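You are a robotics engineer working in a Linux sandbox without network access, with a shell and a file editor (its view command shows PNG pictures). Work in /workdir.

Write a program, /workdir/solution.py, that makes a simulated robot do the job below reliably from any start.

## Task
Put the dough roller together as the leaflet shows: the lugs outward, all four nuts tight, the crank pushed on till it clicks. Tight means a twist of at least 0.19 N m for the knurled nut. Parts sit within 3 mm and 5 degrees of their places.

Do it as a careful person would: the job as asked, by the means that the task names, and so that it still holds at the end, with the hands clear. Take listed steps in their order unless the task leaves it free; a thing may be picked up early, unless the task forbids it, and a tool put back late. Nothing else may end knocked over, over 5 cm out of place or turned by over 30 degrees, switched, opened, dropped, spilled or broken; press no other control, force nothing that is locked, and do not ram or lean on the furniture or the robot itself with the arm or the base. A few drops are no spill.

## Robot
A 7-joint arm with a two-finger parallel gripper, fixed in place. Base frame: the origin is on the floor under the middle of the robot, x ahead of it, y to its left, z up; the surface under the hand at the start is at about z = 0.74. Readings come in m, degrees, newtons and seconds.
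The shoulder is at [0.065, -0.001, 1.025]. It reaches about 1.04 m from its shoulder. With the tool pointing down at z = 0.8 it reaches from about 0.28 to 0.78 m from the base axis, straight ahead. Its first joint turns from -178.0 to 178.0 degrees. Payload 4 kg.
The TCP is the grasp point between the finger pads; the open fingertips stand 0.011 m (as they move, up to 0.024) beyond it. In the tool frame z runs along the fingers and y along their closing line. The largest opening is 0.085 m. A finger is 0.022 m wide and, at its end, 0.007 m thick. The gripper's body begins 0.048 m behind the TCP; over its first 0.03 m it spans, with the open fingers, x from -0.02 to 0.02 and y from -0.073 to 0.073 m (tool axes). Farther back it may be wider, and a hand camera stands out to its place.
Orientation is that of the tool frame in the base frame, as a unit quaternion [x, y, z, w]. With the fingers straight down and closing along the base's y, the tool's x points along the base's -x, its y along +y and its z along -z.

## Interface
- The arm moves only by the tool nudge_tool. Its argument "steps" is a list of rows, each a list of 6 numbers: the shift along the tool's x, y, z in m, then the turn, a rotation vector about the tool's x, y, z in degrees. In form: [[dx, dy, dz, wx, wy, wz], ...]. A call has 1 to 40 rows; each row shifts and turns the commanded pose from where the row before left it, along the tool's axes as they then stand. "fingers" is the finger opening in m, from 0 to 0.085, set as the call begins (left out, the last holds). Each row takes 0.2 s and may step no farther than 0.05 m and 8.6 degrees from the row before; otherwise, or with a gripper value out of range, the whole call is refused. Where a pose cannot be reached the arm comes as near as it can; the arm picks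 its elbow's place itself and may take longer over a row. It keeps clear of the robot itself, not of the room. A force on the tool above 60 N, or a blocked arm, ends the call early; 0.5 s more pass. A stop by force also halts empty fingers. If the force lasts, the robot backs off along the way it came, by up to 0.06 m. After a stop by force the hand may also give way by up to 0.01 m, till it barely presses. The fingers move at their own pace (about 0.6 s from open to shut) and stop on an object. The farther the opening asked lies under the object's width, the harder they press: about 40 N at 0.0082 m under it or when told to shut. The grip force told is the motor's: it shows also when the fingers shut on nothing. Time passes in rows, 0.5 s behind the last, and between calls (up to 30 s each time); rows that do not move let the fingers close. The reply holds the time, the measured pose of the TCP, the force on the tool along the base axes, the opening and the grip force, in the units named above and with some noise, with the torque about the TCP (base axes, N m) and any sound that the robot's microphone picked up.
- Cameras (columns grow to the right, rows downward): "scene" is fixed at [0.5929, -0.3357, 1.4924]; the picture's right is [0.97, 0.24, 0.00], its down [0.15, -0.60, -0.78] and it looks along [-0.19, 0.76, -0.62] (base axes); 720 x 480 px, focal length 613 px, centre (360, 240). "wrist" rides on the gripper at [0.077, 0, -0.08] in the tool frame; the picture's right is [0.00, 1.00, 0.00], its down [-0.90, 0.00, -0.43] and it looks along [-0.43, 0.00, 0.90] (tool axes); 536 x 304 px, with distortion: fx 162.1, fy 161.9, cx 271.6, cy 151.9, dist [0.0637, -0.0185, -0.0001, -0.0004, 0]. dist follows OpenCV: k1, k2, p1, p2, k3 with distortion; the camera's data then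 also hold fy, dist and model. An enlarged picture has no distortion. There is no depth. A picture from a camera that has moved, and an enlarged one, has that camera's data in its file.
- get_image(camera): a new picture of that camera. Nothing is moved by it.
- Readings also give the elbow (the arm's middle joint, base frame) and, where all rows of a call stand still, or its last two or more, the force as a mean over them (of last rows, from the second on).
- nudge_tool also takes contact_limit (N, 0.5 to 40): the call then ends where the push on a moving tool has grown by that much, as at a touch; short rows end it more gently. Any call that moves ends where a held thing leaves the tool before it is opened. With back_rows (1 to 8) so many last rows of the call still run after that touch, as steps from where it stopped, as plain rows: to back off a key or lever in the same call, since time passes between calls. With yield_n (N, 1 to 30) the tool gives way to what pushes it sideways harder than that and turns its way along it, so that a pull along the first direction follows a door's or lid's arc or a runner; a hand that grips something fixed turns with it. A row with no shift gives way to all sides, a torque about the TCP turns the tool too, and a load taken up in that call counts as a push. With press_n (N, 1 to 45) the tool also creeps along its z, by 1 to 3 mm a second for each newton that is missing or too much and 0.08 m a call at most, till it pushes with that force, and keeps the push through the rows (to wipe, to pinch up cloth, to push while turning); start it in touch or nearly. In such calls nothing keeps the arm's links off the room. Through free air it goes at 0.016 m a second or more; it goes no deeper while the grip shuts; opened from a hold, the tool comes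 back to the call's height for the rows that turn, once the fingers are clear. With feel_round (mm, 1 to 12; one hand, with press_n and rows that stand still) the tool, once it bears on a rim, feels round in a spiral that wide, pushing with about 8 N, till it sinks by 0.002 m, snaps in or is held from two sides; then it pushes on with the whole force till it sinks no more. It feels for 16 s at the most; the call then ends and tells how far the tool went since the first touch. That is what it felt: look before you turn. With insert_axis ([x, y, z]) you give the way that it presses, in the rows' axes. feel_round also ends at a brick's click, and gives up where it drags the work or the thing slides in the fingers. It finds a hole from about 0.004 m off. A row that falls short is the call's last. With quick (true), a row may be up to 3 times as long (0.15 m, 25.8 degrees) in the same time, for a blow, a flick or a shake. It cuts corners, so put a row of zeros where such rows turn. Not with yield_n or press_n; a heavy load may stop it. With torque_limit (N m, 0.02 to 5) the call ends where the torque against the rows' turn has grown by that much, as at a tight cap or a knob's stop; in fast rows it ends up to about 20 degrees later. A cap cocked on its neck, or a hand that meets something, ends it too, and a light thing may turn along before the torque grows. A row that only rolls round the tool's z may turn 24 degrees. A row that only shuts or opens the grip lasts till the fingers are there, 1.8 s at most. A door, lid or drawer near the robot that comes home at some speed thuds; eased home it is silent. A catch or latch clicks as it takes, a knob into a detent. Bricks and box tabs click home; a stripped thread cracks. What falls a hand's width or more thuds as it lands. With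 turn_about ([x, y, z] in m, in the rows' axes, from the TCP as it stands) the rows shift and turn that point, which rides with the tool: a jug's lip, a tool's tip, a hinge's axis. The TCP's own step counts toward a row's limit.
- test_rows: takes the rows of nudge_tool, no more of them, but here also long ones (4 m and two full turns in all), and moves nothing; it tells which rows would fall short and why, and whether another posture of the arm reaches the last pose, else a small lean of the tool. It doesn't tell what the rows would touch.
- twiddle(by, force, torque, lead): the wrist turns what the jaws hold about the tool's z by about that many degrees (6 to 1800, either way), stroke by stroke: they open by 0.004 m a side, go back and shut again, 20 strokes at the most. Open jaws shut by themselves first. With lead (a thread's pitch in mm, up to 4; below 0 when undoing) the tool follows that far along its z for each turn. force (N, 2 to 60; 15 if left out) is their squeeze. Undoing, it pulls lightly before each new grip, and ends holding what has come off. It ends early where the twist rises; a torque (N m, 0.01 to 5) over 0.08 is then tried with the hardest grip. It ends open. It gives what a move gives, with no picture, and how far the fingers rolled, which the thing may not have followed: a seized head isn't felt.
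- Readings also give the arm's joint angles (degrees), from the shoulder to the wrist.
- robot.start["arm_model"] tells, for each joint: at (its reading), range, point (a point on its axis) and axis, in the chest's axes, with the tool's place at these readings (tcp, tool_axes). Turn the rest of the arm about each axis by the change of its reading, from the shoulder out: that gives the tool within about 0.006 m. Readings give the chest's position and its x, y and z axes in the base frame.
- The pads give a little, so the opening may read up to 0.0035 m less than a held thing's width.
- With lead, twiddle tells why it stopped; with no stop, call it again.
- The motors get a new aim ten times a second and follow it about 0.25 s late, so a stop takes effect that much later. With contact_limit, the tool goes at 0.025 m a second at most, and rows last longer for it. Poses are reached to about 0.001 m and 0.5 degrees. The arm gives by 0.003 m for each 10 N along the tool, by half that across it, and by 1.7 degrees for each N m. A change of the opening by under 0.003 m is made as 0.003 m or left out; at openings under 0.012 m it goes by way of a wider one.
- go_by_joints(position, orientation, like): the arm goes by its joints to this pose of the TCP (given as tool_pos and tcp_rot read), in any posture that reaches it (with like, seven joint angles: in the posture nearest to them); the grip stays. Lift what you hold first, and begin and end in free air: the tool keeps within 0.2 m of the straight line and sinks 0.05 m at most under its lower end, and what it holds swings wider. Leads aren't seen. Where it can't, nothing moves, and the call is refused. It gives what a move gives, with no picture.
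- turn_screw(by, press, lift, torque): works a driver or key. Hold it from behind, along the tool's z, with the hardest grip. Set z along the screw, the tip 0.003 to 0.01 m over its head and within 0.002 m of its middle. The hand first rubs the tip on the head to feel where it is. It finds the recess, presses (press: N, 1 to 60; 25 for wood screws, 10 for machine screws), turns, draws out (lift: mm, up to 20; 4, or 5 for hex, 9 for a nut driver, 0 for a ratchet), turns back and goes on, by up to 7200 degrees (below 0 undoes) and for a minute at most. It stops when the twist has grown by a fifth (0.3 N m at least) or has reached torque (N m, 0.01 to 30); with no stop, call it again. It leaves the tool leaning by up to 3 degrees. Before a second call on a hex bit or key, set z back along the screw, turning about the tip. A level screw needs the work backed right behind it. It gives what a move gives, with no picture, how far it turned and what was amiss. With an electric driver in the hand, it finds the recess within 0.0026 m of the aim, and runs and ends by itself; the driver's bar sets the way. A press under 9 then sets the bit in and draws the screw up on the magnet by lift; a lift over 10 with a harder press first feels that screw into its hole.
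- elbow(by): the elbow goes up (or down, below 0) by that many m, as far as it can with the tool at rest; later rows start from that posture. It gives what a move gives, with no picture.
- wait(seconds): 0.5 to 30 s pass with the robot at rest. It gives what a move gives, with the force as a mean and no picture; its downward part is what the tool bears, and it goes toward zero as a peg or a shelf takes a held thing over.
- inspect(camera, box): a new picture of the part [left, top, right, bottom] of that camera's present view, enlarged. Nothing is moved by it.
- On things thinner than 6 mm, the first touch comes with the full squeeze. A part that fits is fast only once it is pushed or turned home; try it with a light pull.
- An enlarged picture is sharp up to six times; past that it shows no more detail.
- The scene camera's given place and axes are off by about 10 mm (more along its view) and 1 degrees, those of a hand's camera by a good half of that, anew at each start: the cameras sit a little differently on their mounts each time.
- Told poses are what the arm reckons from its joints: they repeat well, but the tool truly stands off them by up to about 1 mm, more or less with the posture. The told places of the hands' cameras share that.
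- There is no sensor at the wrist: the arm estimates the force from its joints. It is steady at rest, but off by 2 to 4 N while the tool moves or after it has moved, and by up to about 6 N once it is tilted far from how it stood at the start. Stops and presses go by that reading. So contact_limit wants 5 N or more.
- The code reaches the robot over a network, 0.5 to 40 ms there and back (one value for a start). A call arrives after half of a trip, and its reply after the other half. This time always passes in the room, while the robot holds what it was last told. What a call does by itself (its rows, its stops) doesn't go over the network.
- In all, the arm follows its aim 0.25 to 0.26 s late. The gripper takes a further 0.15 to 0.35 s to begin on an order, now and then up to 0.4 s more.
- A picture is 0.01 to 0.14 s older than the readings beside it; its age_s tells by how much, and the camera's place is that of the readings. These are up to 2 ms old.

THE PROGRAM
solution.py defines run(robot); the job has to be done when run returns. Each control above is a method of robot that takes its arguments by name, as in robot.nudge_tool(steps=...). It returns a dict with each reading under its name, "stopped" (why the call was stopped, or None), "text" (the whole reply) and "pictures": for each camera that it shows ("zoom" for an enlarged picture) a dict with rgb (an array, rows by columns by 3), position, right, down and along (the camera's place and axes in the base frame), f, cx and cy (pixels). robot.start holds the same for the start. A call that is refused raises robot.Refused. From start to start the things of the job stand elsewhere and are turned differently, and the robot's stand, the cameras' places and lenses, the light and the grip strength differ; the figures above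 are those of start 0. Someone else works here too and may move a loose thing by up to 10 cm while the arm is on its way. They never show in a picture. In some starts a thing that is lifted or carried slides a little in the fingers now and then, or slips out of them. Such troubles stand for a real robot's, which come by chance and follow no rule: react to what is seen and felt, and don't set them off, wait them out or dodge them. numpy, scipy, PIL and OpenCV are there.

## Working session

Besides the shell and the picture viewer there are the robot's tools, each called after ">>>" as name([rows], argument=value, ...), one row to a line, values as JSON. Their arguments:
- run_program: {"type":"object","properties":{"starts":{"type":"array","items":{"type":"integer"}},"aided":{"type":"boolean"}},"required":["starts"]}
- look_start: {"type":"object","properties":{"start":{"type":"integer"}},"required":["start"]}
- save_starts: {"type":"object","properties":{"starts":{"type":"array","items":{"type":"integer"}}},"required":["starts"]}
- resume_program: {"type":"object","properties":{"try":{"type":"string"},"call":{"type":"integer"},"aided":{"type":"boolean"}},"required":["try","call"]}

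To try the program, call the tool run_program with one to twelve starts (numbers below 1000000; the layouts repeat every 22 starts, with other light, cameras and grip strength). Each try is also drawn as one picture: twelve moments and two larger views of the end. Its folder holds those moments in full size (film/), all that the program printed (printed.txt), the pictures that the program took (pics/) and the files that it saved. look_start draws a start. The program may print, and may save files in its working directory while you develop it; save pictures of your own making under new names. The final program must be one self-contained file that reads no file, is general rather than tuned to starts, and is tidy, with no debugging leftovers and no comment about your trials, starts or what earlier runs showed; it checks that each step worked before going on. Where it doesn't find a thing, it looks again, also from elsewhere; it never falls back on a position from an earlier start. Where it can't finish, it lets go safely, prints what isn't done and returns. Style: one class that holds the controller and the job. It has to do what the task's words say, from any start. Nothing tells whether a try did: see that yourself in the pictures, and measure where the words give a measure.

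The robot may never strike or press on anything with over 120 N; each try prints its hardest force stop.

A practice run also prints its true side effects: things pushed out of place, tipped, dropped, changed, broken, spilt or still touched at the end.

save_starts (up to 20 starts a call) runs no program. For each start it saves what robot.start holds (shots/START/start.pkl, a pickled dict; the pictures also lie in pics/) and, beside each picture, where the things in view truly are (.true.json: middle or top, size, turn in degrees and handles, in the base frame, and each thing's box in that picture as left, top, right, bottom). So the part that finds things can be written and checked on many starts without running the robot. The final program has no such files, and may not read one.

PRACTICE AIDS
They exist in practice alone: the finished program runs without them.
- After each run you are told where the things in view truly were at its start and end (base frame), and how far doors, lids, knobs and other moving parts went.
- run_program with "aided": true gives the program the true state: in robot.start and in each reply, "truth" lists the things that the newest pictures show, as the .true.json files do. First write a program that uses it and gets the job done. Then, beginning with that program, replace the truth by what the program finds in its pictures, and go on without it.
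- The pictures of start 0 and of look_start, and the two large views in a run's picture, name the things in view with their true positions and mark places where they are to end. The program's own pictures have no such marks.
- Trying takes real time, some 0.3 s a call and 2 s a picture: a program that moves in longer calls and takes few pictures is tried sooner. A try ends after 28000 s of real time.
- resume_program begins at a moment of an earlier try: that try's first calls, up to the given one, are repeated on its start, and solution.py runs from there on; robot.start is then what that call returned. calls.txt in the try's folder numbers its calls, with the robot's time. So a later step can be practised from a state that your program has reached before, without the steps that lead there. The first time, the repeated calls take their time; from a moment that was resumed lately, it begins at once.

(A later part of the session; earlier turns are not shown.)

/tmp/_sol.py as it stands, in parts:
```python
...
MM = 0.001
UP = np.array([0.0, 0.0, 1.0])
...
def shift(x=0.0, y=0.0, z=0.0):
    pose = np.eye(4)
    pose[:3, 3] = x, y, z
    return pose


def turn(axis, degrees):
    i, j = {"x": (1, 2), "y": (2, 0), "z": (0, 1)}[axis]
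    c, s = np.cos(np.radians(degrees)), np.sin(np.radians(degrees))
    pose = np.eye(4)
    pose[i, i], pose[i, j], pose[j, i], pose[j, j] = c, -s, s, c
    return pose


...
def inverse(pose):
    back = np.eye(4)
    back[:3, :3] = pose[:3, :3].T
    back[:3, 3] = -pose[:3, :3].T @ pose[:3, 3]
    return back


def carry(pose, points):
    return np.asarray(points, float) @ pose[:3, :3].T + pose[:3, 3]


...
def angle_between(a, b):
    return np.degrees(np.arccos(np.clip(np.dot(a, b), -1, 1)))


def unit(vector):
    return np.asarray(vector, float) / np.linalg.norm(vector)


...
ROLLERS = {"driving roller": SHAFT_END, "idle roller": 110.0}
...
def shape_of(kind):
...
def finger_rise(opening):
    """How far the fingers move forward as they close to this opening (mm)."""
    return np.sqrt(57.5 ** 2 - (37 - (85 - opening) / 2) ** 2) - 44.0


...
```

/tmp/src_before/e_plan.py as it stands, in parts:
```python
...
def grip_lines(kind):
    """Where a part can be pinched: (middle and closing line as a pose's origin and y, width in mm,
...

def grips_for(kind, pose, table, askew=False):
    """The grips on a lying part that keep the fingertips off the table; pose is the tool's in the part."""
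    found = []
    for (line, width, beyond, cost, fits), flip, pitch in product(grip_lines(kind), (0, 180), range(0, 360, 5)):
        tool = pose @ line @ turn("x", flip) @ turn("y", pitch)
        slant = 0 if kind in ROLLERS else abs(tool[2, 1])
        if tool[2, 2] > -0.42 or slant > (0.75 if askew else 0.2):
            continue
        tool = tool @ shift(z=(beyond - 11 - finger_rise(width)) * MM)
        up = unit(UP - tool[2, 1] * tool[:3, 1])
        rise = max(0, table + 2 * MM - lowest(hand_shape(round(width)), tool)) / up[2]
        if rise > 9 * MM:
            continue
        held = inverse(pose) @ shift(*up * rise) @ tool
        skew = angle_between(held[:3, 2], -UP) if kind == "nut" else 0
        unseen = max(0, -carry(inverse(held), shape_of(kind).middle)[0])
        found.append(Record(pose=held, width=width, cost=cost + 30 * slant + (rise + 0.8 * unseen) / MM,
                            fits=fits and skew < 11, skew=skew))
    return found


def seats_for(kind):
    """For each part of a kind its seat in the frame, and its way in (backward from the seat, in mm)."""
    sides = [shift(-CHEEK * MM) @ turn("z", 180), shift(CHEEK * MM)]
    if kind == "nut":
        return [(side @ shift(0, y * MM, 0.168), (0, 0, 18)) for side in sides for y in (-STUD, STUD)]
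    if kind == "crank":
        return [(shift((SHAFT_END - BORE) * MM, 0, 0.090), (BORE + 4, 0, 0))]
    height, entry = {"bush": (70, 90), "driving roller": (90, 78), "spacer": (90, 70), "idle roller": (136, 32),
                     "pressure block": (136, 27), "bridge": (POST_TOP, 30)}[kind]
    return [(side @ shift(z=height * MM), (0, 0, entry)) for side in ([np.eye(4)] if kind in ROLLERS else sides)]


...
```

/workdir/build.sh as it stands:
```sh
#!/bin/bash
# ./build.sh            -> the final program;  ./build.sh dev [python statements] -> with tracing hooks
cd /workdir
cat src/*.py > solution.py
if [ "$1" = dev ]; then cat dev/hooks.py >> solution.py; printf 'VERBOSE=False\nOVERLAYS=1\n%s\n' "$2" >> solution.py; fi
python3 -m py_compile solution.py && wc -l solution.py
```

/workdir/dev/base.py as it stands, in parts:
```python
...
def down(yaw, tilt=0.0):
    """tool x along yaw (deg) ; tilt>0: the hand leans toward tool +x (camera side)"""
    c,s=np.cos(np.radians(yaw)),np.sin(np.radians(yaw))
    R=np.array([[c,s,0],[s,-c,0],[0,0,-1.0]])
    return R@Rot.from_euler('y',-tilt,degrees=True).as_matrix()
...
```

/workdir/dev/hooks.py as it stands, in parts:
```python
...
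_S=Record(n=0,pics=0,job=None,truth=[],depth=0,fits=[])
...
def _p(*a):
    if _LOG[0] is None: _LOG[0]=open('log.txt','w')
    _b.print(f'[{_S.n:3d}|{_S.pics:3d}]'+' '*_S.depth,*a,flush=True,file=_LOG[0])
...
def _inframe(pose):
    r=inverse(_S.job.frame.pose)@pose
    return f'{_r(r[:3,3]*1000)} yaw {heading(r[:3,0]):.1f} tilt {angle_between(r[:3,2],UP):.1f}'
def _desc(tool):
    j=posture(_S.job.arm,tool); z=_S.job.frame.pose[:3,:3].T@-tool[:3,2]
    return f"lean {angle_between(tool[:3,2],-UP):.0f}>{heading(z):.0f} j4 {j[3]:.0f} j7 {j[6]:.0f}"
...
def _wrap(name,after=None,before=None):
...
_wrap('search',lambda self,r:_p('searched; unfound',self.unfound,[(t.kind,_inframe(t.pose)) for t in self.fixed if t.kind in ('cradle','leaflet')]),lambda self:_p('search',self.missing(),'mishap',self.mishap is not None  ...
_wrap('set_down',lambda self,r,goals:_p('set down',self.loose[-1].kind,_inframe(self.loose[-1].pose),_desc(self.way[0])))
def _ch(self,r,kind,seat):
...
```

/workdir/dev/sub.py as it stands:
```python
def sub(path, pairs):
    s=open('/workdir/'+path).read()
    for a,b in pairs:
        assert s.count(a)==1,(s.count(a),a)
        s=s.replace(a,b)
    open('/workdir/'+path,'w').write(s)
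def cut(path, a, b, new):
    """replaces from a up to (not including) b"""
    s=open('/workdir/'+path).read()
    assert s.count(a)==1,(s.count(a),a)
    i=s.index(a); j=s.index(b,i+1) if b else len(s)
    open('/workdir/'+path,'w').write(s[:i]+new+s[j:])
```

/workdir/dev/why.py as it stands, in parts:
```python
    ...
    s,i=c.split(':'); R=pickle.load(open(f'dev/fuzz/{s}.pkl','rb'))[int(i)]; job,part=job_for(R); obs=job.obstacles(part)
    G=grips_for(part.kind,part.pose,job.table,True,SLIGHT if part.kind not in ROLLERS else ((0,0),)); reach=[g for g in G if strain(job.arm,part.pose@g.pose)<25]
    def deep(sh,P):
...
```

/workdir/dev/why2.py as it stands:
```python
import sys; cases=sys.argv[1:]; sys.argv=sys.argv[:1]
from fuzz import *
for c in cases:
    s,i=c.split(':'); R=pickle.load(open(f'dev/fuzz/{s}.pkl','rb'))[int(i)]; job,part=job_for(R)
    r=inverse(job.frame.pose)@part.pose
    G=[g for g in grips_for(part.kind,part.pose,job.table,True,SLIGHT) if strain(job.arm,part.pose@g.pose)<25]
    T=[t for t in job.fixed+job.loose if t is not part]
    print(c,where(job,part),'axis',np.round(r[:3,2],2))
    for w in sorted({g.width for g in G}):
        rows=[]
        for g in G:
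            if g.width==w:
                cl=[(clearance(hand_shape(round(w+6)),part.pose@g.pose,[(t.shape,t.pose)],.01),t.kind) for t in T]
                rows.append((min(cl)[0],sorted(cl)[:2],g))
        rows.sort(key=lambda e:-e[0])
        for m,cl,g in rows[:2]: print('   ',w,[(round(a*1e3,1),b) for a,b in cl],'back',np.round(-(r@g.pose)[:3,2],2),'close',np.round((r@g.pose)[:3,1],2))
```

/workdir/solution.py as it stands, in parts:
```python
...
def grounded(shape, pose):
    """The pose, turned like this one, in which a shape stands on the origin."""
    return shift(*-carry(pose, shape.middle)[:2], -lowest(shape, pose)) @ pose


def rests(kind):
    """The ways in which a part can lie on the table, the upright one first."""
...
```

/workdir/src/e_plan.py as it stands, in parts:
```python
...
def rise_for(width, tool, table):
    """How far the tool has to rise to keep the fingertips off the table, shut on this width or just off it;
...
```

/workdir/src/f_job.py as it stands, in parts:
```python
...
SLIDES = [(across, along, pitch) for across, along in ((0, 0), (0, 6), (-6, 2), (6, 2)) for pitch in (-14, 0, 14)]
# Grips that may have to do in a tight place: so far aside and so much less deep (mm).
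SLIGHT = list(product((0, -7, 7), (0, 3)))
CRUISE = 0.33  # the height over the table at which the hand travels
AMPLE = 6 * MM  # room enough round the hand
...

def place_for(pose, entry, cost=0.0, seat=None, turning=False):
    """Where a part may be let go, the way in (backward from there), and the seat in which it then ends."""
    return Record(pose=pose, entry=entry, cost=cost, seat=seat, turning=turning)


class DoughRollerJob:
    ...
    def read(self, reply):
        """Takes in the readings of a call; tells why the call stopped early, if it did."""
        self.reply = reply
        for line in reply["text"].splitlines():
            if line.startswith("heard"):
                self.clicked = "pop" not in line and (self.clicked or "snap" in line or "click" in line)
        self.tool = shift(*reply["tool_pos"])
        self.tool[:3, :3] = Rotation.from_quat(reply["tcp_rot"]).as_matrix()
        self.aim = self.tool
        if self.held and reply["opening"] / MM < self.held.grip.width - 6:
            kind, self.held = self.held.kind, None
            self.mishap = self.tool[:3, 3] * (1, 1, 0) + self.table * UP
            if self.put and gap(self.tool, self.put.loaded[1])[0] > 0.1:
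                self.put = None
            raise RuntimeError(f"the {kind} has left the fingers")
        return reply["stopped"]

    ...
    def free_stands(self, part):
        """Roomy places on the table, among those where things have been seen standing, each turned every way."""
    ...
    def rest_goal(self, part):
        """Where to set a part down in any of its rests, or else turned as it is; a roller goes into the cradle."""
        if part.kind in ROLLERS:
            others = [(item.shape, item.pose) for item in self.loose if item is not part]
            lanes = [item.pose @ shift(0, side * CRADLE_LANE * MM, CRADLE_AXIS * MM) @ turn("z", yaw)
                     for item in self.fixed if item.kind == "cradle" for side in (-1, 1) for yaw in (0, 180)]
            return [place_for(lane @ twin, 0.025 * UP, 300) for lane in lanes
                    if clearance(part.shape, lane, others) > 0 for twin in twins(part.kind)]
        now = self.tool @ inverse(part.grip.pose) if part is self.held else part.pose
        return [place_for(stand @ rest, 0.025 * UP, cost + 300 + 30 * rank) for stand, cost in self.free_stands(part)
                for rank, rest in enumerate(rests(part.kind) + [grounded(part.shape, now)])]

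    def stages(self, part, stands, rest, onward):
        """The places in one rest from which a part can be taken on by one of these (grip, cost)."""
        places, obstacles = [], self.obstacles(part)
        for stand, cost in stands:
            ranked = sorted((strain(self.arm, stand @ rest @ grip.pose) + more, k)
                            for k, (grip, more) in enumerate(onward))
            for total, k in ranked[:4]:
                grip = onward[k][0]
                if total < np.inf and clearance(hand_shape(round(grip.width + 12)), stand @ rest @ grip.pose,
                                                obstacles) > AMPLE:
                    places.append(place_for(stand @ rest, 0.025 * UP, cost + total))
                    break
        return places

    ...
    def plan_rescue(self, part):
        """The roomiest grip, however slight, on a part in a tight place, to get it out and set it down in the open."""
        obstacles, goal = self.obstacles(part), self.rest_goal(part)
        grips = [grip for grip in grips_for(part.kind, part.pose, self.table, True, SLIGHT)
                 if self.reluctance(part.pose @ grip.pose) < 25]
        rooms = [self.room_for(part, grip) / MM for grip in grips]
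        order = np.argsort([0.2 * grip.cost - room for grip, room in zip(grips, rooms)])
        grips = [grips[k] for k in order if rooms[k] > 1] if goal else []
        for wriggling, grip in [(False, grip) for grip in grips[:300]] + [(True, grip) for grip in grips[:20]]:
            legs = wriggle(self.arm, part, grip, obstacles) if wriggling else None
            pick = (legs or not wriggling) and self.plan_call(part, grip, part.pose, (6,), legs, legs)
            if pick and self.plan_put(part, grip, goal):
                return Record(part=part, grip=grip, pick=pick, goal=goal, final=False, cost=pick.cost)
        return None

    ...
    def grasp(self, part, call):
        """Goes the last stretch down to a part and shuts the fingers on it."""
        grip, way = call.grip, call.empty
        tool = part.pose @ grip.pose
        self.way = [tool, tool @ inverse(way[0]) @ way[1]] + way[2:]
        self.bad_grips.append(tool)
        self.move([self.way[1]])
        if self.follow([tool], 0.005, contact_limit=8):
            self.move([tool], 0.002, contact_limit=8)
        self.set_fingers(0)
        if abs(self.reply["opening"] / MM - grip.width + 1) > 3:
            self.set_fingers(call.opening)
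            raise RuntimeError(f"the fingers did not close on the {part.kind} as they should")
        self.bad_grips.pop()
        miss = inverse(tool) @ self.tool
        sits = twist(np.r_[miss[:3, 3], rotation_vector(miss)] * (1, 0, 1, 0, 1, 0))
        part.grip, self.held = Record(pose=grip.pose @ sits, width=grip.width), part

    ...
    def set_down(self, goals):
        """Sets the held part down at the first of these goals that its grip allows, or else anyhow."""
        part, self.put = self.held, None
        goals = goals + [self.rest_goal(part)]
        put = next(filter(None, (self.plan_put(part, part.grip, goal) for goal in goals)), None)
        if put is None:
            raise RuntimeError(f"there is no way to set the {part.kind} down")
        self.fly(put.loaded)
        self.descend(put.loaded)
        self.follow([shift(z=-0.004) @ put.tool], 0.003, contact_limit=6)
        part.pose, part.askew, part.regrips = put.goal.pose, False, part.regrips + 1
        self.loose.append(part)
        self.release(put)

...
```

```bash
cd /workdir && python3 - <<'EOF'
import sys; sys.path.insert(0,'dev')
from sub import *
cut('src/e_plan.py','def grips_for(kind, pose, table','def seats_for(kind):','''def loose_lines(kind, pose):
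    """Level lines across a small part however it lies, in the form of grip_lines; it turns as the fingers close."""
    shape, lines = shape_of(kind), []
    for yaw in range(0, 180, 10):
        line = inverse(pose) @ shift(*carry(pose, shape.middle)) @ turn("z", yaw)
        across = carry(inverse(line), shape.vertices)[:, 1]
        if np.ptp(across) < 62 * MM:
            lines.append((line @ shift(y=(across.min() + across.max()) / 2), np.ptp(across) / MM, 4, 25, None))
    return lines


def grips_for(kind, pose, table, askew=False, anyhow=False):
    """The grips on a lying part that keep the fingertips off the table; pose is the tool's in the part.

    anyhow adds loose and shallow ones, and some off the pads' middle; least is the narrowest hold they may end in.
    """
    found, shape = [], shape_of(kind)
    lines = grip_lines(kind) + (loose_lines(kind, pose) if anyhow else [])
    thinnest = min(line[1] for line in lines)
    for (line, width, beyond, cost, fits), flip, pitch in product(lines, (0, 180), range(0, 360, 5)):
        aimed = pose @ line @ turn("x", flip) @ turn("y", pitch)
        slant = 0 if kind in ROLLERS else abs(aimed[2, 1])
        if aimed[2, 2] > -0.42 or slant > (0.75 if askew else 0.2):
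            continue
        up = unit(UP - aimed[2, 1] * aimed[:3, 1])
        for aside, less in product((0, -7, 7), (0, 3)) if anyhow else [(0, 0)]:
            tool = aimed @ shift(aside * MM, 0, (beyond - less - 11 - finger_rise(width)) * MM)
            rise = rise_for(width, tool, table) / up[2]
            if rise > (9 - less) * MM:
                continue
            held = inverse(pose) @ shift(*up * rise) @ tool
            skew = angle_between(held[:3, 2], -UP) if kind == "nut" else 0
            unseen = max(0, -carry(inverse(held), shape.middle)[0])
            found.append(Record(pose=held, width=width, least=thinnest if fits is None else width,
                                cost=cost + 30 * slant + abs(aside) + 2 * less + (rise + 0.8 * unseen) / MM,
                                fits=fits and skew < 11, skew=skew))
    return found


''')
sub('src/f_job.py',[('''# Grips that may have to do in a tight place: so far aside and so much less deep (mm).
SLIGHT = list(product((0, -7, 7), (0, 3)))
''',''),
('self.table, True, SLIGHT)','self.table, askew=True, anyhow=True)'),
('reply["opening"] / MM < self.held.grip.width - 6:','reply["opening"] / MM < self.held.grip.least - 6:'),
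('''        if abs(self.reply["opening"] / MM - grip.width + 1) > 3:''','''        if not grip.least - 4 < self.reply["opening"] / MM < grip.width + 2:'''),
('Record(pose=grip.pose @ sits, width=grip.width), part','Record(pose=grip.pose @ sits, width=grip.width, least=grip.least), part')])
EOF
sed -i 's/True,SLIGHT if part.kind not in ROLLERS else ((0,0),))/True,part.kind not in ROLLERS)/' dev/why.py; sed -i 's/True,SLIGHT)/True,True)/' dev/why2.py
export OMP_NUM_THREADS=1 OPENBLAS_NUM_THREADS=1
grep -v roller dev/fuzz/b.txt | grep FAIL | sort -k2,2 | cut -d' ' -f1 > /tmp/fails2.txt
rm -f dev/fuzz/c.txt
(python3 dev/fuzz.py c $(sed -n '1~2p' /tmp/fails2.txt) > /tmp/f1.txt 2>&1 &); timeout 540 python3 dev/fuzz.py c $(sed -n '2~2p' /tmp/fails2.txt); sleep 30; cat /tmp/f1.txt; wc -l dev/fuzz/c.txt /tmp/fails2.txt; grep -c FAIL dev/fuzz/c.txt; sort -k2,2 -k3,3 dev/fuzz/c.txt | cut -c1-150
```

```text
  31 dev/fuzz/c.txt
  31 /tmp/fails2.txt
  62 total
22
2:45 bridge FAIL [31, 27, 116] tilt 25 low 106 r0.46  10s
2:47 bridge FAIL [7, 29, 116] tilt 65 low 103 r0.46  8s
5:34 bridge FAIL [-136, -15, 14] tilt 13 low -0 r0.55  7s
5:37 bridge FAIL [-225, -18, 6] tilt 0 low -0 r0.58  7s
7:44 bridge FAIL [73, 11, 160] tilt 41 low 137 r0.55 stage61/14 14s
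9:41 bridge FAIL [-73, 30, 148] tilt 57 low 109 r0.56 stage22/0 18s
0:43 bridge ok [-144, 50, 6] tilt 0 low -0 r0.64 stage59/29 seat22/4 8s
0:1 bush FAIL [-34, 39, 28] tilt 90 low 10 r0.60  15s
10:6 bush FAIL [-58, 4, 20] tilt 0 low 10 r0.51  14s
18:4 bush FAIL [24, 80, 10] tilt 180 low -0 r0.70  10s
18:5 bush FAIL [40, 36, 20] tilt 0 low 10 r0.65  11s
4:0 bush FAIL [-27, -28, 20] tilt 0 low 10 r0.49  13s
9:2 bush FAIL [-25, -40, 20] tilt 180 low 10 r0.47  13s
8:0 bush ok [-44, 238, 18] tilt 90 low -0 r0.73 stage32/0 stage44/60 seat15/25 9s
3:61 crank FAIL [166, 96, 36] tilt 90 low -0 r0.59 stage12/0 12s
0:58 nut FAIL [-12, 29, 113] tilt 159 low 101 r0.59  16s
10:61 nut FAIL [12, 33, 119] tilt 98 low 105 r0.58 stage25/0 18s
10:67 nut FAIL [121, 10, 13] tilt 90 low -0 r0.65  11s
12:53 nut FAIL [47, 28, 113] tilt 91 low 100 r0.53  11s
18:46 nut FAIL [-54, 31, 119] tilt 92 low 106 r0.69  20s
1:62 nut FAIL [65, 28, 112] tilt 148 low 99 r0.53  10s
4:43 nut FAIL [-75, 46, 117] tilt 166 low 106 r0.57  14s
6:61 nut FAIL [70, 28, 112] tilt 154 low 100 r0.57  12s
12:61 nut ok [-40, 30, 118] tilt 80 low 105 r0.53 stage25/22 stage26/22 seat26/1 17s
3:56 nut ok [211, 53, 13] tilt 90 low -0 r0.55 stage16/249 stage26/23 seat26/1 6s
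5:40 nut ok [-56, 32, 119] tilt 104 low 104 r0.57 stage28/26 stage26/27 seat26/1 16s
6:53 nut ok [-221, -12, 13] tilt 90 low -0 r0.49 stage25/0 stage26/24 seat26/0 11s
9:52 nut ok [-11, 33, 119] tilt 97 low 105 r0.52 stage24/0 stage26/27 seat26/1 21s
3:32 pressure block FAIL [46, 77, 15] tilt 164 low -0 r0.58  13s
7:35 pressure block ok [-60, 40, 127] tilt 103 low 106 r0.51 stage49/16 stage44/46 seat15/19 16s
18:19 spacer ok [99, 97, 18] tilt 90 low -0 r0.68 stage53/17 seat44/83 23s
```

```bash
cd /workdir && python3 - <<'EOF'
import sys; sys.path.insert(0,'dev')
from sub import *
sub('src/f_job.py',[('''def place_for(pose, entry, cost=0.0, seat=None, turning=False):
    """Where a part may be let go, the way in (backward from there), and the seat in which it then ends."""
    return Record(pose=pose, entry=entry, cost=cost, seat=seat, turning=turning)
''','''def place_for(pose, entry=0.025 * UP, cost=0.0, seat=None, turning=False, steady=True):
    """Where a part may be let go, the way in (backward from there), and the seat in which it then ends."""
    return Record(pose=pose, entry=entry, cost=cost, seat=seat, turning=turning, steady=steady)
'''),
('place_for(lane @ twin, 0.025 * UP, 300)','place_for(lane @ twin, cost=300)'),
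('''        return [place_for(stand @ rest, 0.025 * UP, cost + 300 + 30 * rank) for stand, cost in self.free_stands(part)
                for rank, rest in enumerate(rests(part.kind) + [grounded(part.shape, now)])]
''','''        return [place_for(stand @ rest, cost=cost + 300 + 30 * rank, steady=False)
                for stand, cost in self.free_stands(part)
                for rank, rest in enumerate(rests(part.kind) + [grounded(part.shape, now)])]
'''),
('place_for(stand @ rest, 0.025 * UP, cost + total)','place_for(stand @ rest, cost=cost + total)'),
('''        """Sets the held part down at the first of these goals that its grip allows, or else anyhow."""
''','''        """Sets the held part down at the first of these goals that its grip allows, or else anyhow.

        A part that may come to lie otherwise than planned counts as lost, and will be searched for there.
        """
'''),
('''        part.pose, part.askew, part.regrips = put.goal.pose, False, part.regrips + 1
        self.loose.append(part)
''','''        part.pose, part.regrips = put.goal.pose, part.regrips + 1
        if put.goal.steady and not part.askew:
            self.loose.append(part)
        else:
            self.mishap = part.pose[:3, 3]
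''')])
sub('dev/hooks.py',[('''_wrap('set_down',lambda self,r,goals:_p('set down',self.loose[-1].kind,_inframe(self.loose[-1].pose),_desc(self.way[0])))''',
'''_wrap('set_down',lambda self,r,goals:_p('set down',_S.down.kind,_inframe(_S.down.pose),_desc(self.way[0]),'kept',any(p is _S.down for p in self.loose)),lambda self,goals:setattr(_S,'down',self.held))''')])
EOF
awk 'length>120{print FILENAME": "FNR}' src/*.py; sed -n '/def take/,/def line_up/p' src/f_job.py; cp solution.py dev/old/solution_020.py
export OMP_NUM_THREADS=1 OPENBLAS_NUM_THREADS=1
(timeout 560 python3 dev/t_plan.py 0 2 4 6 8 10 12 14 16 18 > /tmp/p1.txt 2>&1 &); timeout 560 python3 dev/t_plan.py 1 3 5 7 9 11 13 15 17 19 > /tmp/p2.txt 2>&1; sleep 10; grep -c == /tmp/p1.txt /tmp/p2.txt; grep -h "NO PLAN\|Error\|Trace" /tmp/p1.txt /tmp/p2.txt; grep -c STAGE /tmp/p1.txt /tmp/p2.txt; cat /tmp/p1.txt /tmp/p2.txt | awk '{t=$NF; sub("s","",t); if (t+0>8) print}'
```

```text
    def take(self, kind, seat):
        """Ends with a part of this kind in the hand, in a grip that suits the seat."""
        new_looks = 2
        for _ in range(14):
            if set(self.missing()) - (self.unfound - {kind}):
                self.search()
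            plan = self.choose(kind, seat)
            if plan is None:
                stuck = [part for part in self.loose if part.kind == kind]
                if not stuck or not new_looks:
                    break
                self.loose = [part for part in self.loose if part.kind != kind]
                self.mishap, new_looks = stuck[0].pose[:3, 3], new_looks - 1
            elif self.pick(plan):
                if plan.final:
                    return
                self.sight_held()
                self.set_down([plan.goal])
        raise LookupError(f"no {kind} was found that could be taken")

    def line_up(self, seat):
/tmp/p1.txt:9
/tmp/p2.txt:10
/tmp/p1.txt:22
/tmp/p2.txt:17
  driving roller  seat  w44 cost 20 | pick r0.65 lean 5->0 j4 61 j7 -125 c0 | put lean 45->-83 j4 130 j7 -93 c16 | 10.8s
  driving roller  seat  w44 cost 44 | pick r0.55 lean 0->75 j4 82 j7 -149 c0 | put lean 23->-90 j4 130 j7 -135 c40 | 31.6s
  driving roller  seat  w44 cost 36 | pick r0.68 lean 8->57 j4 35 j7 -113 c0 | put lean 40->-82 j4 133 j7 -93 c31 | 15.9s
  driving roller  seat  w44 cost 19 | pick r0.50 lean 0->86 j4 93 j7 -117 c0 | put lean 45->-90 j4 133 j7 -99 c15 | 10.3s
  driving roller  seat  w44 cost 29 | pick r0.61 lean 6->93 j4 57 j7 -111 c0 | put lean 39->-90 j4 135 j7 -96 c25 | 16.0s
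  nut             STAGE w26 cost 5 | pick r0.58 lean 10->51 j4 62 j7 -15 c2 | put lean 10->50 j4 82 j7 -2 c2 | 13.0s
== start 10
  driving roller  seat  w44 cost 16 | pick r0.35 lean 0->88 j4 125 j7 -80 c0 | put lean 45->-90 j4 111 j7 50 c14 | 10.3s
== start 12
  driving roller  seat  w44 cost 36 | pick r0.58 lean 8->126 j4 63 j7 -133 c0 | put lean 40->-98 j4 135 j7 -78 c31 | 16.5s
  spacer          STAGE w44 cost 26 | pick r0.66 lean 0->-128 j4 48 j7 78 c0 | put lean 0->45 j4 94 j7 -93 c24 | 9.7s
  bridge          seat  w22 cost 19 | pick r0.38 lean 5->-16 j4 122 j7 87 c0 | put lean 5->-90 j4 96 j7 -12 c12 | 10.9s
== start 14
  driving roller  seat  w44 cost 19 | pick r0.61 lean 0->86 j4 68 j7 -119 c0 | put lean 45->-90 j4 128 j7 -101 c15 | 9.6s
== start 16
  driving roller  seat  w44 cost 36 | pick r0.76 lean 23->-93 j4 40 j7 7 c0 | put lean 45->-83 j4 121 j7 110 c16 | 24.8s
  driving roller  seat  w44 cost 36 | pick r0.56 lean 8->45 j4 79 j7 -129 c0 | put lean 40->-82 j4 134 j7 -93 c31 | 14.9s
  bridge          seat  w22 cost 21 | pick r0.28 lean 5->32 j4 132 j7 137 c0 | put lean 5->-90 j4 90 j7 -24 c12 | 12.8s
  nut             STAGE w26 cost 6 | pick r0.66 lean 10->34 j4 40 j7 -51 c0 | put lean 10->60 j4 83 j7 1 c2 | 11.0s
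  driving roller  seat  w44 cost 39 | pick r0.66 lean 0->96 j4 49 j7 -131 c0 | put lean 23->-90 j4 114 j7 -137 c35 | 15.3s
  bridge          seat  w22 cost 19 | pick r0.68 lean 5->-113 j4 58 j7 -55 c0 | put lean 5->-90 j4 86 j7 -30 c12 | 9.2s
  driving roller  seat  w44 cost 19 | pick r0.66 lean 0->68 j4 49 j7 -149 c0 | put lean 45->-90 j4 133 j7 -86 c15 | 9.2s
  driving roller  seat  w44 cost 19 | pick r0.38 lean 0->82 j4 119 j7 -113 c0 | put lean 45->-90 j4 131 j7 -107 c15 | 10.6s
== start 9
  driving roller  seat  w44 cost 36 | pick r0.72 lean 6->-87 j4 31 j7 -152 c0 | put lean 51->-90 j4 129 j7 -77 c28 | 11.5s
== start 11
  driving roller  seat  w44 cost 19 | pick r0.60 lean 0->90 j4 70 j7 -123 c0 | put lean 45->-90 j4 131 j7 -90 c15 | 9.9s
== start 13
  driving roller  seat  w44 cost 29 | pick r0.52 lean 6->104 j4 83 j7 -108 c0 | put lean 39->-90 j4 129 j7 -82 c24 | 15.3s
== start 15
  driving roller  seat  w44 cost 41 | pick r0.66 lean 0->71 j4 52 j7 -152 c0 | put lean 23->-90 j4 119 j7 -134 c37 | 24.9s
== start 17
  driving roller  seat  w44 cost 29 | pick r0.65 lean 6->78 j4 45 j7 -135 c0 | put lean 39->-90 j4 135 j7 -85 c25 | 13.0s
  bridge          seat  w22 cost 20 | pick r0.34 lean 5->-158 j4 127 j7 -104 c0 | put lean 5->-90 j4 93 j7 -18 c12 | 11.8s
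== start 19
  driving roller  seat  w44 cost 18 | pick r0.63 lean 0->96 j4 62 j7 -114 c0 | put lean 45->-90 j4 131 j7 -90 c15 | 9.1s
```

```bash
cd /workdir && ./build.sh dev
```

```text
2050 solution.py
```

>>> run_program(starts=[1000,1003,6,9,17,18], aided=true)

```text
start 1000: the program ran to its end; ended at 822 s after 475 calls; force stops 0; side effects: roller spacer1 on the floor; picture: runs/023_start1000/film.png
truly, at the start (base frame, m): brass bush middle [0.458, -0.601, 0.75], turned 147.0 degrees; brass bush middle [0.253, -0.62, 0.75], turned -77.0 degrees; spacer block middle [0.331, -0.401, 0.763], turned -167.0 degrees; spacer block middle [0.334, -0.509, 0.763], turned 58.0 degrees; pressure block middle [0.564, -0.552, 0.75], turned 160.0 degrees; pressure block middle [0.258, -0.464, 0.75], turned 87.0 degrees; driving roller middle [0.399, -0.092, 0.774], turned 178.0 degrees; idle roller middle [0.489, -0.076, 0.774], turned 178.0 degrees; bearing bridge middle [0.256, -0.039, 0.746], turned -111.0 degrees; bearing bridge middle [0.265, -0.322, 0.746], turned 80.0 degrees; knurled nut middle [0.297, 0.071, 0.748], turned 1.0 degrees; knurled nut middle [0.532, -0.245, 0.748], turned 30.0 degrees; knurled nut middle [0.572, -0.34, 0.748], turned 16.0 degrees; knurled nut middle [0.323, -0.593, 0.748], turned 167.0 degrees; crank middle [0.499, -0.71, 0.752], turned 8.0 degrees
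truly, at the end (base frame, m): brass bush middle [0.44, -0.294, 0.82], turned 90.0 degrees; brass bush middle [0.44, -0.506, 0.82], turned -90.0 degrees; spacer block middle [0.44, -0.294, 0.853], turned 90.0 degrees; spacer block middle [-0.124, -1.414, 0.022], turned 138.0 degrees; pressure block middle [0.564, -0.552, 0.75], turned 160.0 degrees; pressure block middle [0.258, -0.464, 0.75], turned 87.0 degrees; driving roller middle [0.44, -0.419, 0.829], turned 0.0 degrees; idle roller middle [0.49, -0.076, 0.774], turned 178.0 degrees; bearing bridge middle [0.256, -0.039, 0.746], turned -111.0 degrees; bearing bridge middle [0.265, -0.322, 0.746], turned 80.0 degrees; knurled nut middle [0.297, 0.071, 0.748], turned 1.0 degrees; knurled nut middle [0.532, -0.245, 0.748], turned 30.0 degrees; knurled nut middle [0.572, -0.34, 0.748], turned 16.0 degrees; knurled nut middle [0.323, -0.593, 0.748], turned 167.0 degrees; crank middle [0.499, -0.71, 0.752], turned 8.0 degrees
[214|68] spacer: the spacer has left the fingers
[473|146] Not finished: no spacer was found that could be taken. Still to fit: 1 x spacer, 1 x idle roller, 2 x pressure block, 2 x bridge, 4 x nut, 1 x crank
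[475|146] END wall 560 cpu 109 fitted 4 clock 822.5

start 1003: the program ran to its end; ended at 1941 s after 568 calls; force stops 0; side effects: none; picture: runs/023_start1003/film.png
truly, at the start (base frame, m): brass bush middle [0.411, 0.009, 0.75], turned -165.0 degrees; brass bush middle [0.595, -0.231, 0.75], turned -89.0 degrees; spacer block middle [0.752, 0.15, 0.763], turned 56.0 degrees; spacer block middle [0.734, -0.083, 0.763], turned -152.0 degrees; pressure block middle [0.772, 0.014, 0.75], turned -29.0 degrees; pressure block middle [0.841, -0.239, 0.75], turned 89.0 degrees; driving roller middle [0.495, 0.274, 0.774], turned -166.0 degrees; idle roller middle [0.578, 0.314, 0.774], turned -166.0 degrees; bearing bridge middle [0.374, 0.242, 0.746], turned 31.0 degrees; bearing bridge middle [0.722, 0.342, 0.746], turned -26.0 degrees; knurled nut middle [0.419, 0.464, 0.748], turned 145.0 degrees; knurled nut middle [0.364, 0.445, 0.748], turned -175.0 degrees; knurled nut middle [0.413, -0.298, 0.748], turned -84.0 degrees; knurled nut middle [0.621, -0.117, 0.748], turned -15.0 degrees; crank middle [0.718, -0.207, 0.752], turned 32.0 degrees
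truly, at the end (base frame, m): brass bush middle [0.59, -0.056, 0.82], turned -90.0 degrees; brass bush middle [0.59, 0.156, 0.82], turned 90.0 degrees; spacer block middle [0.59, -0.056, 0.853], turned -90.0 degrees; spacer block middle [0.59, 0.156, 0.853], turned 90.0 degrees; pressure block middle [0.59, 0.156, 0.886], turned 90.0 degrees; pressure block middle [0.59, -0.056, 0.886], turned -90.0 degrees; driving roller middle [0.59, 0.032, 0.829], turned 180.0 degrees; idle roller middle [0.59, 0.049, 0.875], turned -180.0 degrees; bearing bridge middle [0.59, -0.048, 0.902], turned -90.0 degrees; bearing bridge middle [0.59, 0.147, 0.902], turned -90.0 degrees; knurled nut middle [0.561, -0.047, 0.916], turned 132.0 degrees; knurled nut middle [0.561, 0.147, 0.916], turned -175.0 degrees; knurled nut middle [0.619, 0.147, 0.916], turned 23.0 degrees; knurled nut middle [0.619, -0.047, 0.916], turned 46.0 degrees; crank middle [0.594, -0.125, 0.797], turned 0.0 degrees
[567|133] The dough roller is put together.
[568|133] END wall 1646 cpu 98 fitted 15 clock 1940.7

start 6: the program ran to its end; ended at 2044 s after 623 calls; force stops 0; side effects: none; picture: runs/023_start6/film.png
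truly, at the start (base frame, m): brass bush middle [0.144, -0.35, 0.75], turned 144.0 degrees; brass bush middle [0.104, -0.769, 0.75], turned 15.0 degrees; spacer block middle [0.37, -0.62, 0.763], turned 142.0 degrees; spacer block middle [0.067, -0.632, 0.763], turned -43.0 degrees; pressure block middle [-0.033, -0.488, 0.75], turned -20.0 degrees; pressure block middle [0.081, -0.508, 0.75], turned -155.0 degrees; driving roller middle [0.514, -0.2, 0.774], turned 131.0 degrees; idle roller middle [0.587, -0.256, 0.774], turned 131.0 degrees; bearing bridge middle [0.508, -0.016, 0.746], turned -62.0 degrees; bearing bridge middle [0.503, -0.438, 0.746], turned 129.0 degrees; knurled nut middle [0.464, -0.126, 0.748], turned -147.0 degrees; knurled nut middle [0.317, -0.163, 0.748], turned 86.0 degrees; knurled nut middle [0.142, -0.587, 0.748], turned -179.0 degrees; knurled nut middle [0.335, -0.216, 0.748], turned -128.0 degrees; crank middle [0.349, -0.728, 0.752], turned -38.0 degrees
truly, at the end (base frame, m): brass bush middle [0.236, -0.528, 0.82], turned -135.0 degrees; spacer block middle [0.236, -0.527, 0.853], turned -135.0 degrees; pressure block middle [0.387, -0.378, 0.886], turned 45.0 degrees; pressure block middle [0.236, -0.528, 0.886], turned -135.0 degrees; driving roller middle [0.299, -0.465, 0.829], turned 135.0 degrees; idle roller middle [0.311, -0.453, 0.875], turned 135.0 degrees; bearing bridge middle [0.38, -0.383, 0.902], turned -135.0 degrees; bearing bridge middle [0.242, -0.521, 0.902], turned 45.0 degrees; knurled nut middle [0.359, -0.363, 0.916], turned -132.0 degrees; knurled nut middle [0.263, -0.542, 0.916], turned 102.0 degrees; knurled nut middle [0.222, -0.501, 0.916], turned -101.0 degrees; knurled nut middle [0.4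, -0.404, 0.916], turned -79.0 degrees; crank middle [0.193, -0.581, 0.797], turned -45.0 degrees
[556|159] crank: the crank has left the fingers
[622|175] The dough roller is put together.
[623|175] END wall 1875 cpu 121 fitted 15 clock 2044.4

start 9: the program ran to its end; ended at 2523 s after 978 calls; force stops 0; side effects: none; picture: runs/023_start9/film.png
truly, at the start (base frame, m): brass bush middle [0.33, 0.316, 0.75], turned -89.0 degrees; brass bush middle [0.663, -0.033, 0.75], turned 20.0 degrees; spacer block middle [0.446, 0.006, 0.763], turned -166.0 degrees; spacer block middle [0.76, 0.237, 0.763], turned 79.0 degrees; pressure block middle [0.314, 0.181, 0.75], turned -129.0 degrees; pressure block middle [0.475, 0.125, 0.75], turned 48.0 degrees; driving roller middle [0.406, 0.613, 0.774], turned -177.0 degrees; idle roller middle [0.495, 0.636, 0.774], turned -177.0 degrees; bearing bridge middle [0.304, 0.785, 0.746], turned 154.0 degrees; bearing bridge middle [0.31, 0.565, 0.746], turned -64.0 degrees; knurled nut middle [0.352, 0.117, 0.748], turned 71.0 degrees; knurled nut middle [0.673, 0.293, 0.748], turned -176.0 degrees; knurled nut middle [0.639, 0.173, 0.748], turned -116.0 degrees; knurled nut middle [0.374, 0.44, 0.748], turned -122.0 degrees; crank middle [0.573, 0.017, 0.752], turned 1.0 degrees
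truly, at the end (base frame, m): brass bush middle [0.44, 0.194, 0.82], turned -90.0 degrees; brass bush middle [0.44, 0.406, 0.82], turned 90.0 degrees; spacer block middle [0.44, 0.406, 0.853], turned 90.0 degrees; spacer block middle [0.44, 0.194, 0.853], turned -90.0 degrees; pressure block middle [0.44, 0.406, 0.886], turned 90.0 degrees; pressure block middle [0.44, 0.194, 0.886], turned -90.0 degrees; driving roller middle [0.44, 0.283, 0.829], turned 180.0 degrees; idle roller middle [0.439, 0.3, 0.875], turned 180.0 degrees; bearing bridge middle [0.441, 0.202, 0.902], turned 90.0 degrees; bearing bridge middle [0.44, 0.398, 0.902], turned -90.0 degrees; knurled nut middle [0.411, 0.203, 0.916], turned 159.0 degrees; knurled nut middle [0.469, 0.397, 0.916], turned -113.0 degrees; knurled nut middle [0.411, 0.397, 0.916], turned -26.0 degrees; knurled nut middle [0.469, 0.203, 0.916], turned 134.0 degrees; crank middle [0.445, 0.126, 0.797], turned 0.0 degrees
[104|42] bush: the hand did not get where it was to go (None)
[105|42] backing out: the hand did not get where it was to go (None)
[106|42] backing out: the hand did not get where it was to go (None)
[261|86] bush: the hand did not get where it was to go (None)
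[262|86] backing out: the hand did not get where it was to go (None)
[263|86] backing out: the hand did not get where it was to go (None)
[625|181] idle roller: the idle roller did not go in
[683|193] pressure block: the pressure block has left the fingers
[767|214] bridge: the bridge has left the fingers
[977|257] The dough roller is put together.
[978|257] END wall 2087 cpu 135 fitted 15 clock 2522.8

start 17: the program ran to its end; ended at 2227 s after 686 calls; force stops 0; side effects: none; picture: runs/023_start17/film.png
truly, at the start (base frame, m): brass bush middle [0.357, 0.155, 0.75], turned 105.0 degrees; brass bush middle [0.582, 0.055, 0.75], turned 61.0 degrees; spacer block middle [0.662, 0.435, 0.763], turned -80.0 degrees; spacer block middle [0.494, 0.264, 0.763], turned 111.0 degrees; pressure block middle [0.47, 0.188, 0.75], turned -97.0 degrees; pressure block middle [0.734, 0.305, 0.75], turned 75.0 degrees; driving roller middle [0.17, 0.631, 0.774], turned -147.0 degrees; idle roller middle [0.235, 0.696, 0.774], turned -147.0 degrees; bearing bridge middle [0.163, 0.484, 0.746], turned -139.0 degrees; bearing bridge middle [0.242, 0.292, 0.746], turned -113.0 degrees; knurled nut middle [0.509, 0.095, 0.748], turned -140.0 degrees; knurled nut middle [0.577, 0.184, 0.748], turned -91.0 degrees; knurled nut middle [0.154, 0.428, 0.748], turned 115.0 degrees; knurled nut middle [0.329, 0.274, 0.748], turned 120.0 degrees; crank middle [0.582, 0.34, 0.752], turned 53.0 degrees
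truly, at the end (base frame, m): brass bush middle [0.457, 0.307, 0.82], turned -45.0 degrees; brass bush middle [0.307, 0.457, 0.82], turned 135.0 degrees; spacer block middle [0.307, 0.457, 0.853], turned 135.0 degrees; spacer block middle [0.457, 0.307, 0.853], turned -45.0 degrees; pressure block middle [0.307, 0.457, 0.886], turned 135.0 degrees; pressure block middle [0.457, 0.307, 0.886], turned -45.0 degrees; driving roller middle [0.395, 0.37, 0.829], turned -135.0 degrees; idle roller middle [0.382, 0.382, 0.875], turned -135.0 degrees; bearing bridge middle [0.451, 0.313, 0.902], turned 135.0 degrees; bearing bridge middle [0.313, 0.45, 0.902], turned -45.0 degrees; knurled nut middle [0.293, 0.43, 0.916], turned -51.0 degrees; knurled nut middle [0.43, 0.293, 0.916], turned -13.0 degrees; knurled nut middle [0.334, 0.471, 0.916], turned 148.0 degrees; knurled nut middle [0.471, 0.334, 0.916], turned 121.0 degrees; crank middle [0.508, 0.261, 0.797], turned 45.0 degrees
[332|102] pressure block: the pressure block has left the fingers
[503|138] nut: the nut could not be turned (the grip shut on nothing)
[635|162] crank: the crank has left the fingers
[685|176] The dough roller is put together.
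[686|176] END wall 1954 cpu 138 fitted 15 clock 2226.6

start 18: the program ran to its end; ended at 2439 s after 826 calls; force stops 0; side effects: none; picture: runs/023_start18/film.png
truly, at the start (base frame, m): brass bush middle [0.478, 0.2, 0.75], turned -19.0 degrees; brass bush middle [0.558, -0.007, 0.75], turned 6.0 degrees; spacer block middle [0.759, 0.209, 0.763], turned 136.0 degrees; spacer block middle [0.688, -0.011, 0.763], turned -159.0 degrees; pressure block middle [0.583, 0.16, 0.75], turned 36.0 degrees; pressure block middle [0.415, 0.056, 0.75], turned -130.0 degrees; driving roller middle [0.511, 0.587, 0.774], turned -179.0 degrees; idle roller middle [0.601, 0.607, 0.774], turned -179.0 degrees; bearing bridge middle [0.411, 0.472, 0.746], turned -179.0 degrees; bearing bridge middle [0.469, 0.365, 0.746], turned 5.0 degrees; knurled nut middle [0.417, 0.232, 0.748], turned 105.0 degrees; knurled nut middle [0.482, 0.289, 0.748], turned 33.0 degrees; knurled nut middle [0.693, 0.203, 0.748], turned 4.0 degrees; knurled nut middle [0.719, 0.275, 0.748], turned 100.0 degrees; crank middle [0.731, 0.093, 0.752], turned -7.0 degrees
truly, at the end (base frame, m): brass bush middle [0.59, 0.244, 0.82], turned -90.0 degrees; brass bush middle [0.59, 0.456, 0.82], turned 90.0 degrees; spacer block middle [0.59, 0.456, 0.853], turned 90.0 degrees; spacer block middle [0.59, 0.244, 0.853], turned -90.0 degrees; pressure block middle [0.59, 0.244, 0.886], turned -90.0 degrees; pressure block middle [0.59, 0.456, 0.886], turned 90.0 degrees; driving roller middle [0.59, 0.332, 0.829], turned 180.0 degrees; idle roller middle [0.589, 0.351, 0.875], turned -180.0 degrees; bearing bridge middle [0.59, 0.448, 0.902], turned 90.0 degrees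; bearing bridge middle [0.589, 0.253, 0.902], turned -90.0 degrees; knurled nut middle [0.561, 0.447, 0.916], turned -180.0 degrees; knurled nut middle [0.619, 0.253, 0.916], turned 72.0 degrees; knurled nut middle [0.619, 0.447, 0.916], turned 7.0 degrees; knurled nut middle [0.561, 0.253, 0.916], turned 7.0 degrees; crank middle [0.592, 0.175, 0.796], turned 0.0 degrees
[102|41] bush: the bush has left the fingers
[103|41] backing out: the hand did not get where it was to go (stopped in row 7: the arm was blocked (hand on something outside); the commanded pose is now the measured 
[105|41] backing out: the hand did not get where it was to go (stopped in row 8: the arm was blocked (hand on something outside); the commanded pose is now the measured 
[453|119] bridge: the bridge has left the fingers
[538|140] nut: the nut has left the fingers
[690|173] nut: the nut has left the fingers
[825|200] The dough roller is put together.
[826|200] END wall 2120 cpu 352 fitted 15 clock 2438.7
```

```bash
cd /workdir
echo 1000; awk -F'[][|]' '$2+0>=196 && $2+0<=222' runs/023_start1000/log.txt | cut -c1-330; echo; echo 9; awk -F'[][|]' '$2+0>=92 && $2+0<=125' runs/023_start9/log.txt | cut -c1-330; echo; echo 18;  awk -F'[][|]' '$2+0>=90 && $2+0<=112' runs/023_start18/log.txt | cut -c1-400
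```

```text
1000
[196| 64]    . nudge_tool 19 {'contact_limit': 6.0} t 353.4 F [0.5, -1.4, 1.1] T [0.28, 0.13, 0.15] op 0.0151 38.9 j [-28.0, 29.0, 4.0, 103.0, 9.0, 43.0, -66.0] | stopped in row 19: touch
[196| 64] short 0.42 off [0.23, 0.15, 0.42] F [1.4, 0.5, 1.1]
[200| 65] sight_frame share 0.71 222 x [-0.15, 0.19, 0.17, 0.73, 0.15, -0.25]
[200| 65] sight_seated spacer [0.73, 0.73, 0.73, 0.26, 0.24, 0.24, 0.24, 0.24] ([0.24, -0.08, 0.26], 0.72, 'err [-0.9, -1.0, -0.2] yaw 90.4 vs 90.0 tilt 0')
[200| 65] == fitted spacer clock 357.1
[200| 65] choose spacer seat w44 cost 10 at [115.7, -110.3, 0.4] yaw 147.8 tilt 0.0 lean 0>-77 j4 76 j7 -150 0.3s
[207| 67] sight_lying True [0.81, 0.81] [115.4, -111.0, 0.3] yaw 147.7 tilt 0.0 err [-0.7, 0.2, 0.0] yaw 57.9 vs 58.0 tilt 0
[213| 68] sight_held share 0.41 0.67 324 moved [0.5, 0.5, 4.0] 0.1 0.2s [114.7, -111.1, 287.2] yaw 148.0 tilt 0.1 err [-0.5, -0.0, -0.1] yaw 58.1 vs 58.0 tilt 0
[214| 68]    . go_by_joints 0 {} t 388.3 F [1.6, -0.2, -0.5] T [0.13, 0.23, 0.09] op 0.0 3.0 j [-56.0, 46.0, 1.0, 32.0, -0.0, 102.0, -28.0] | heard: thud / stopped: the held thing left the tool
[214| 68] !! spacer: the spacer has left the fingers
[214| 68] search ['spacer'] mishap [109.0, -42.0, -0.0]
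[215| 68]    . nudge_tool 1 {'fingers': 0.085} t 389.8 F [1.7, -0.6, -0.1] T [0.12, 0.32, 0.11] op 0.0852 0.1 j [-56.0, 46.0, 1.0, 32.0, -0.0, 102.0, -28.0] | heard: thud, thud
[218| 69] scan 10 -> 10 missing ['spacer']

9
[ 93| 42] REFUSED go_by_joints it found no way there; nothing moved
[ 94| 42] REFUSED go_by_joints it found no way there; nothing moved
[ 95| 42] REFUSED go_by_joints it found no way there; nothing moved
[ 97| 42] REFUSED go_by_joints it found no way there; nothing moved
[ 99| 42] REFUSED go_by_joints it found no way there; nothing moved
[100| 42] REFUSED go_by_joints it found no way there; nothing moved
[102| 42] REFUSED go_by_joints it found no way there; nothing moved
[104| 42] !! bush: the hand did not get where it was to go (None)
[105| 42] !! backing out: the hand did not get where it was to go (None)
[106| 42] !! backing out: the hand did not get where it was to go (None)
[107| 42] search ['spacer', 'pressure block', 'nut'] mishap [-300.0, -30.0, 0.0]
[111| 43] scan 12 -> 12 missing ['spacer', 'pressure block', 'nut']
[114| 44] scan 12 -> 12 missing ['spacer', 'pressure block', 'nut']
[118| 45] scan 12 -> 12 missing ['spacer', 'pressure block', 'nut']
[123| 47] recognise 1 ['spacer'] [-213.0, 345.0, 10.0] [[0.0]] -> None 0.1s

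18
[ 94| 40] sight_lying True [0.76, 0.76, 0.76, 0.64] [233.0, -105.5, -0.4] yaw 150.1 tilt 0.1 err [-0.8, 0.0, -0.6] yaw 60.1 vs 60.0 tilt 0
[100| 41] sight_held share 0.88 0.89 247 moved [1.4, -0.1, 1.1] 1.1 0.2s [249.1, -116.4, 309.6] yaw 150.2 tilt 1.0 err [-0.5, -0.3, -0.5] yaw 60.2 vs 60.0 tilt 0
[102| 41]    . nudge_tool 9 {} t 172.1 F [-2.9, 1.4, -1.5] T [0.0, -0.45, -0.42] op 0.0337 0.0 j [65.0, 47.0, 6.0, 90.0, 83.0, 45.0, -128.0] | heard: thud / stopped in row 9: the held thing left the tool
[102| 41] !! bush: the bush has left the fingers
[103| 41]    . nudge_tool 7 {} t 173.9 F [-2.1, 1.3, -2.1] T [0.09, -0.57, -0.4] op 0.0056 40.2 j [63.0, 47.0, 4.0, 87.0, 75.0, 48.0, -112.0] | stops so far: 1 / stopped in row 7: the arm was blocked (hand on something outside)
[103| 41] !! backing out: the hand did not get where it was to go (stopped in row 7: the arm was blocked (hand on something outside); the commanded pose is now the measured one)
[105| 41]    . nudge_tool 8 {} t 176.9 F [-0.6, 1.2, -1.7] T [-0.09, -0.2, -0.52] op 0.006 40.2 j [64.0, 47.0, 5.0, 86.0, 74.0, 48.0, -112.0] | stops so far: 2 / stopped in row 8: the arm was blocked (hand on something outside)
[105| 41] !! backing out: the hand did not get where it was to go (stopped in row 8: the arm was blocked (hand on something outside); the commanded pose is now the measured one)
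[106| 41]    . nudge_tool 5 {'contact_limit': 15.0} t 178.3 F [-2.8, 2.1, -1.3] T [0.02, -0.43, -0.52] op 0.0068 39.1 j [64.0, 47.0, 5.0, 86.0, 74.0, 48.0, -111.0] | stops so far: 2 / stopped in row 1: touch
[110| 42] sight_frame share 0.68 237 x [0.56, 0.22, -0.32, -0.47, -0.05, -0.04]
[110| 42] sight_seated bush [0.22, 0.19, 0.19, 0.22, 0.24, 0.22, 0.23, 0.24] None
[110| 42] search ['bush'] mishap [-106.0, -15.0, -0.0]
```

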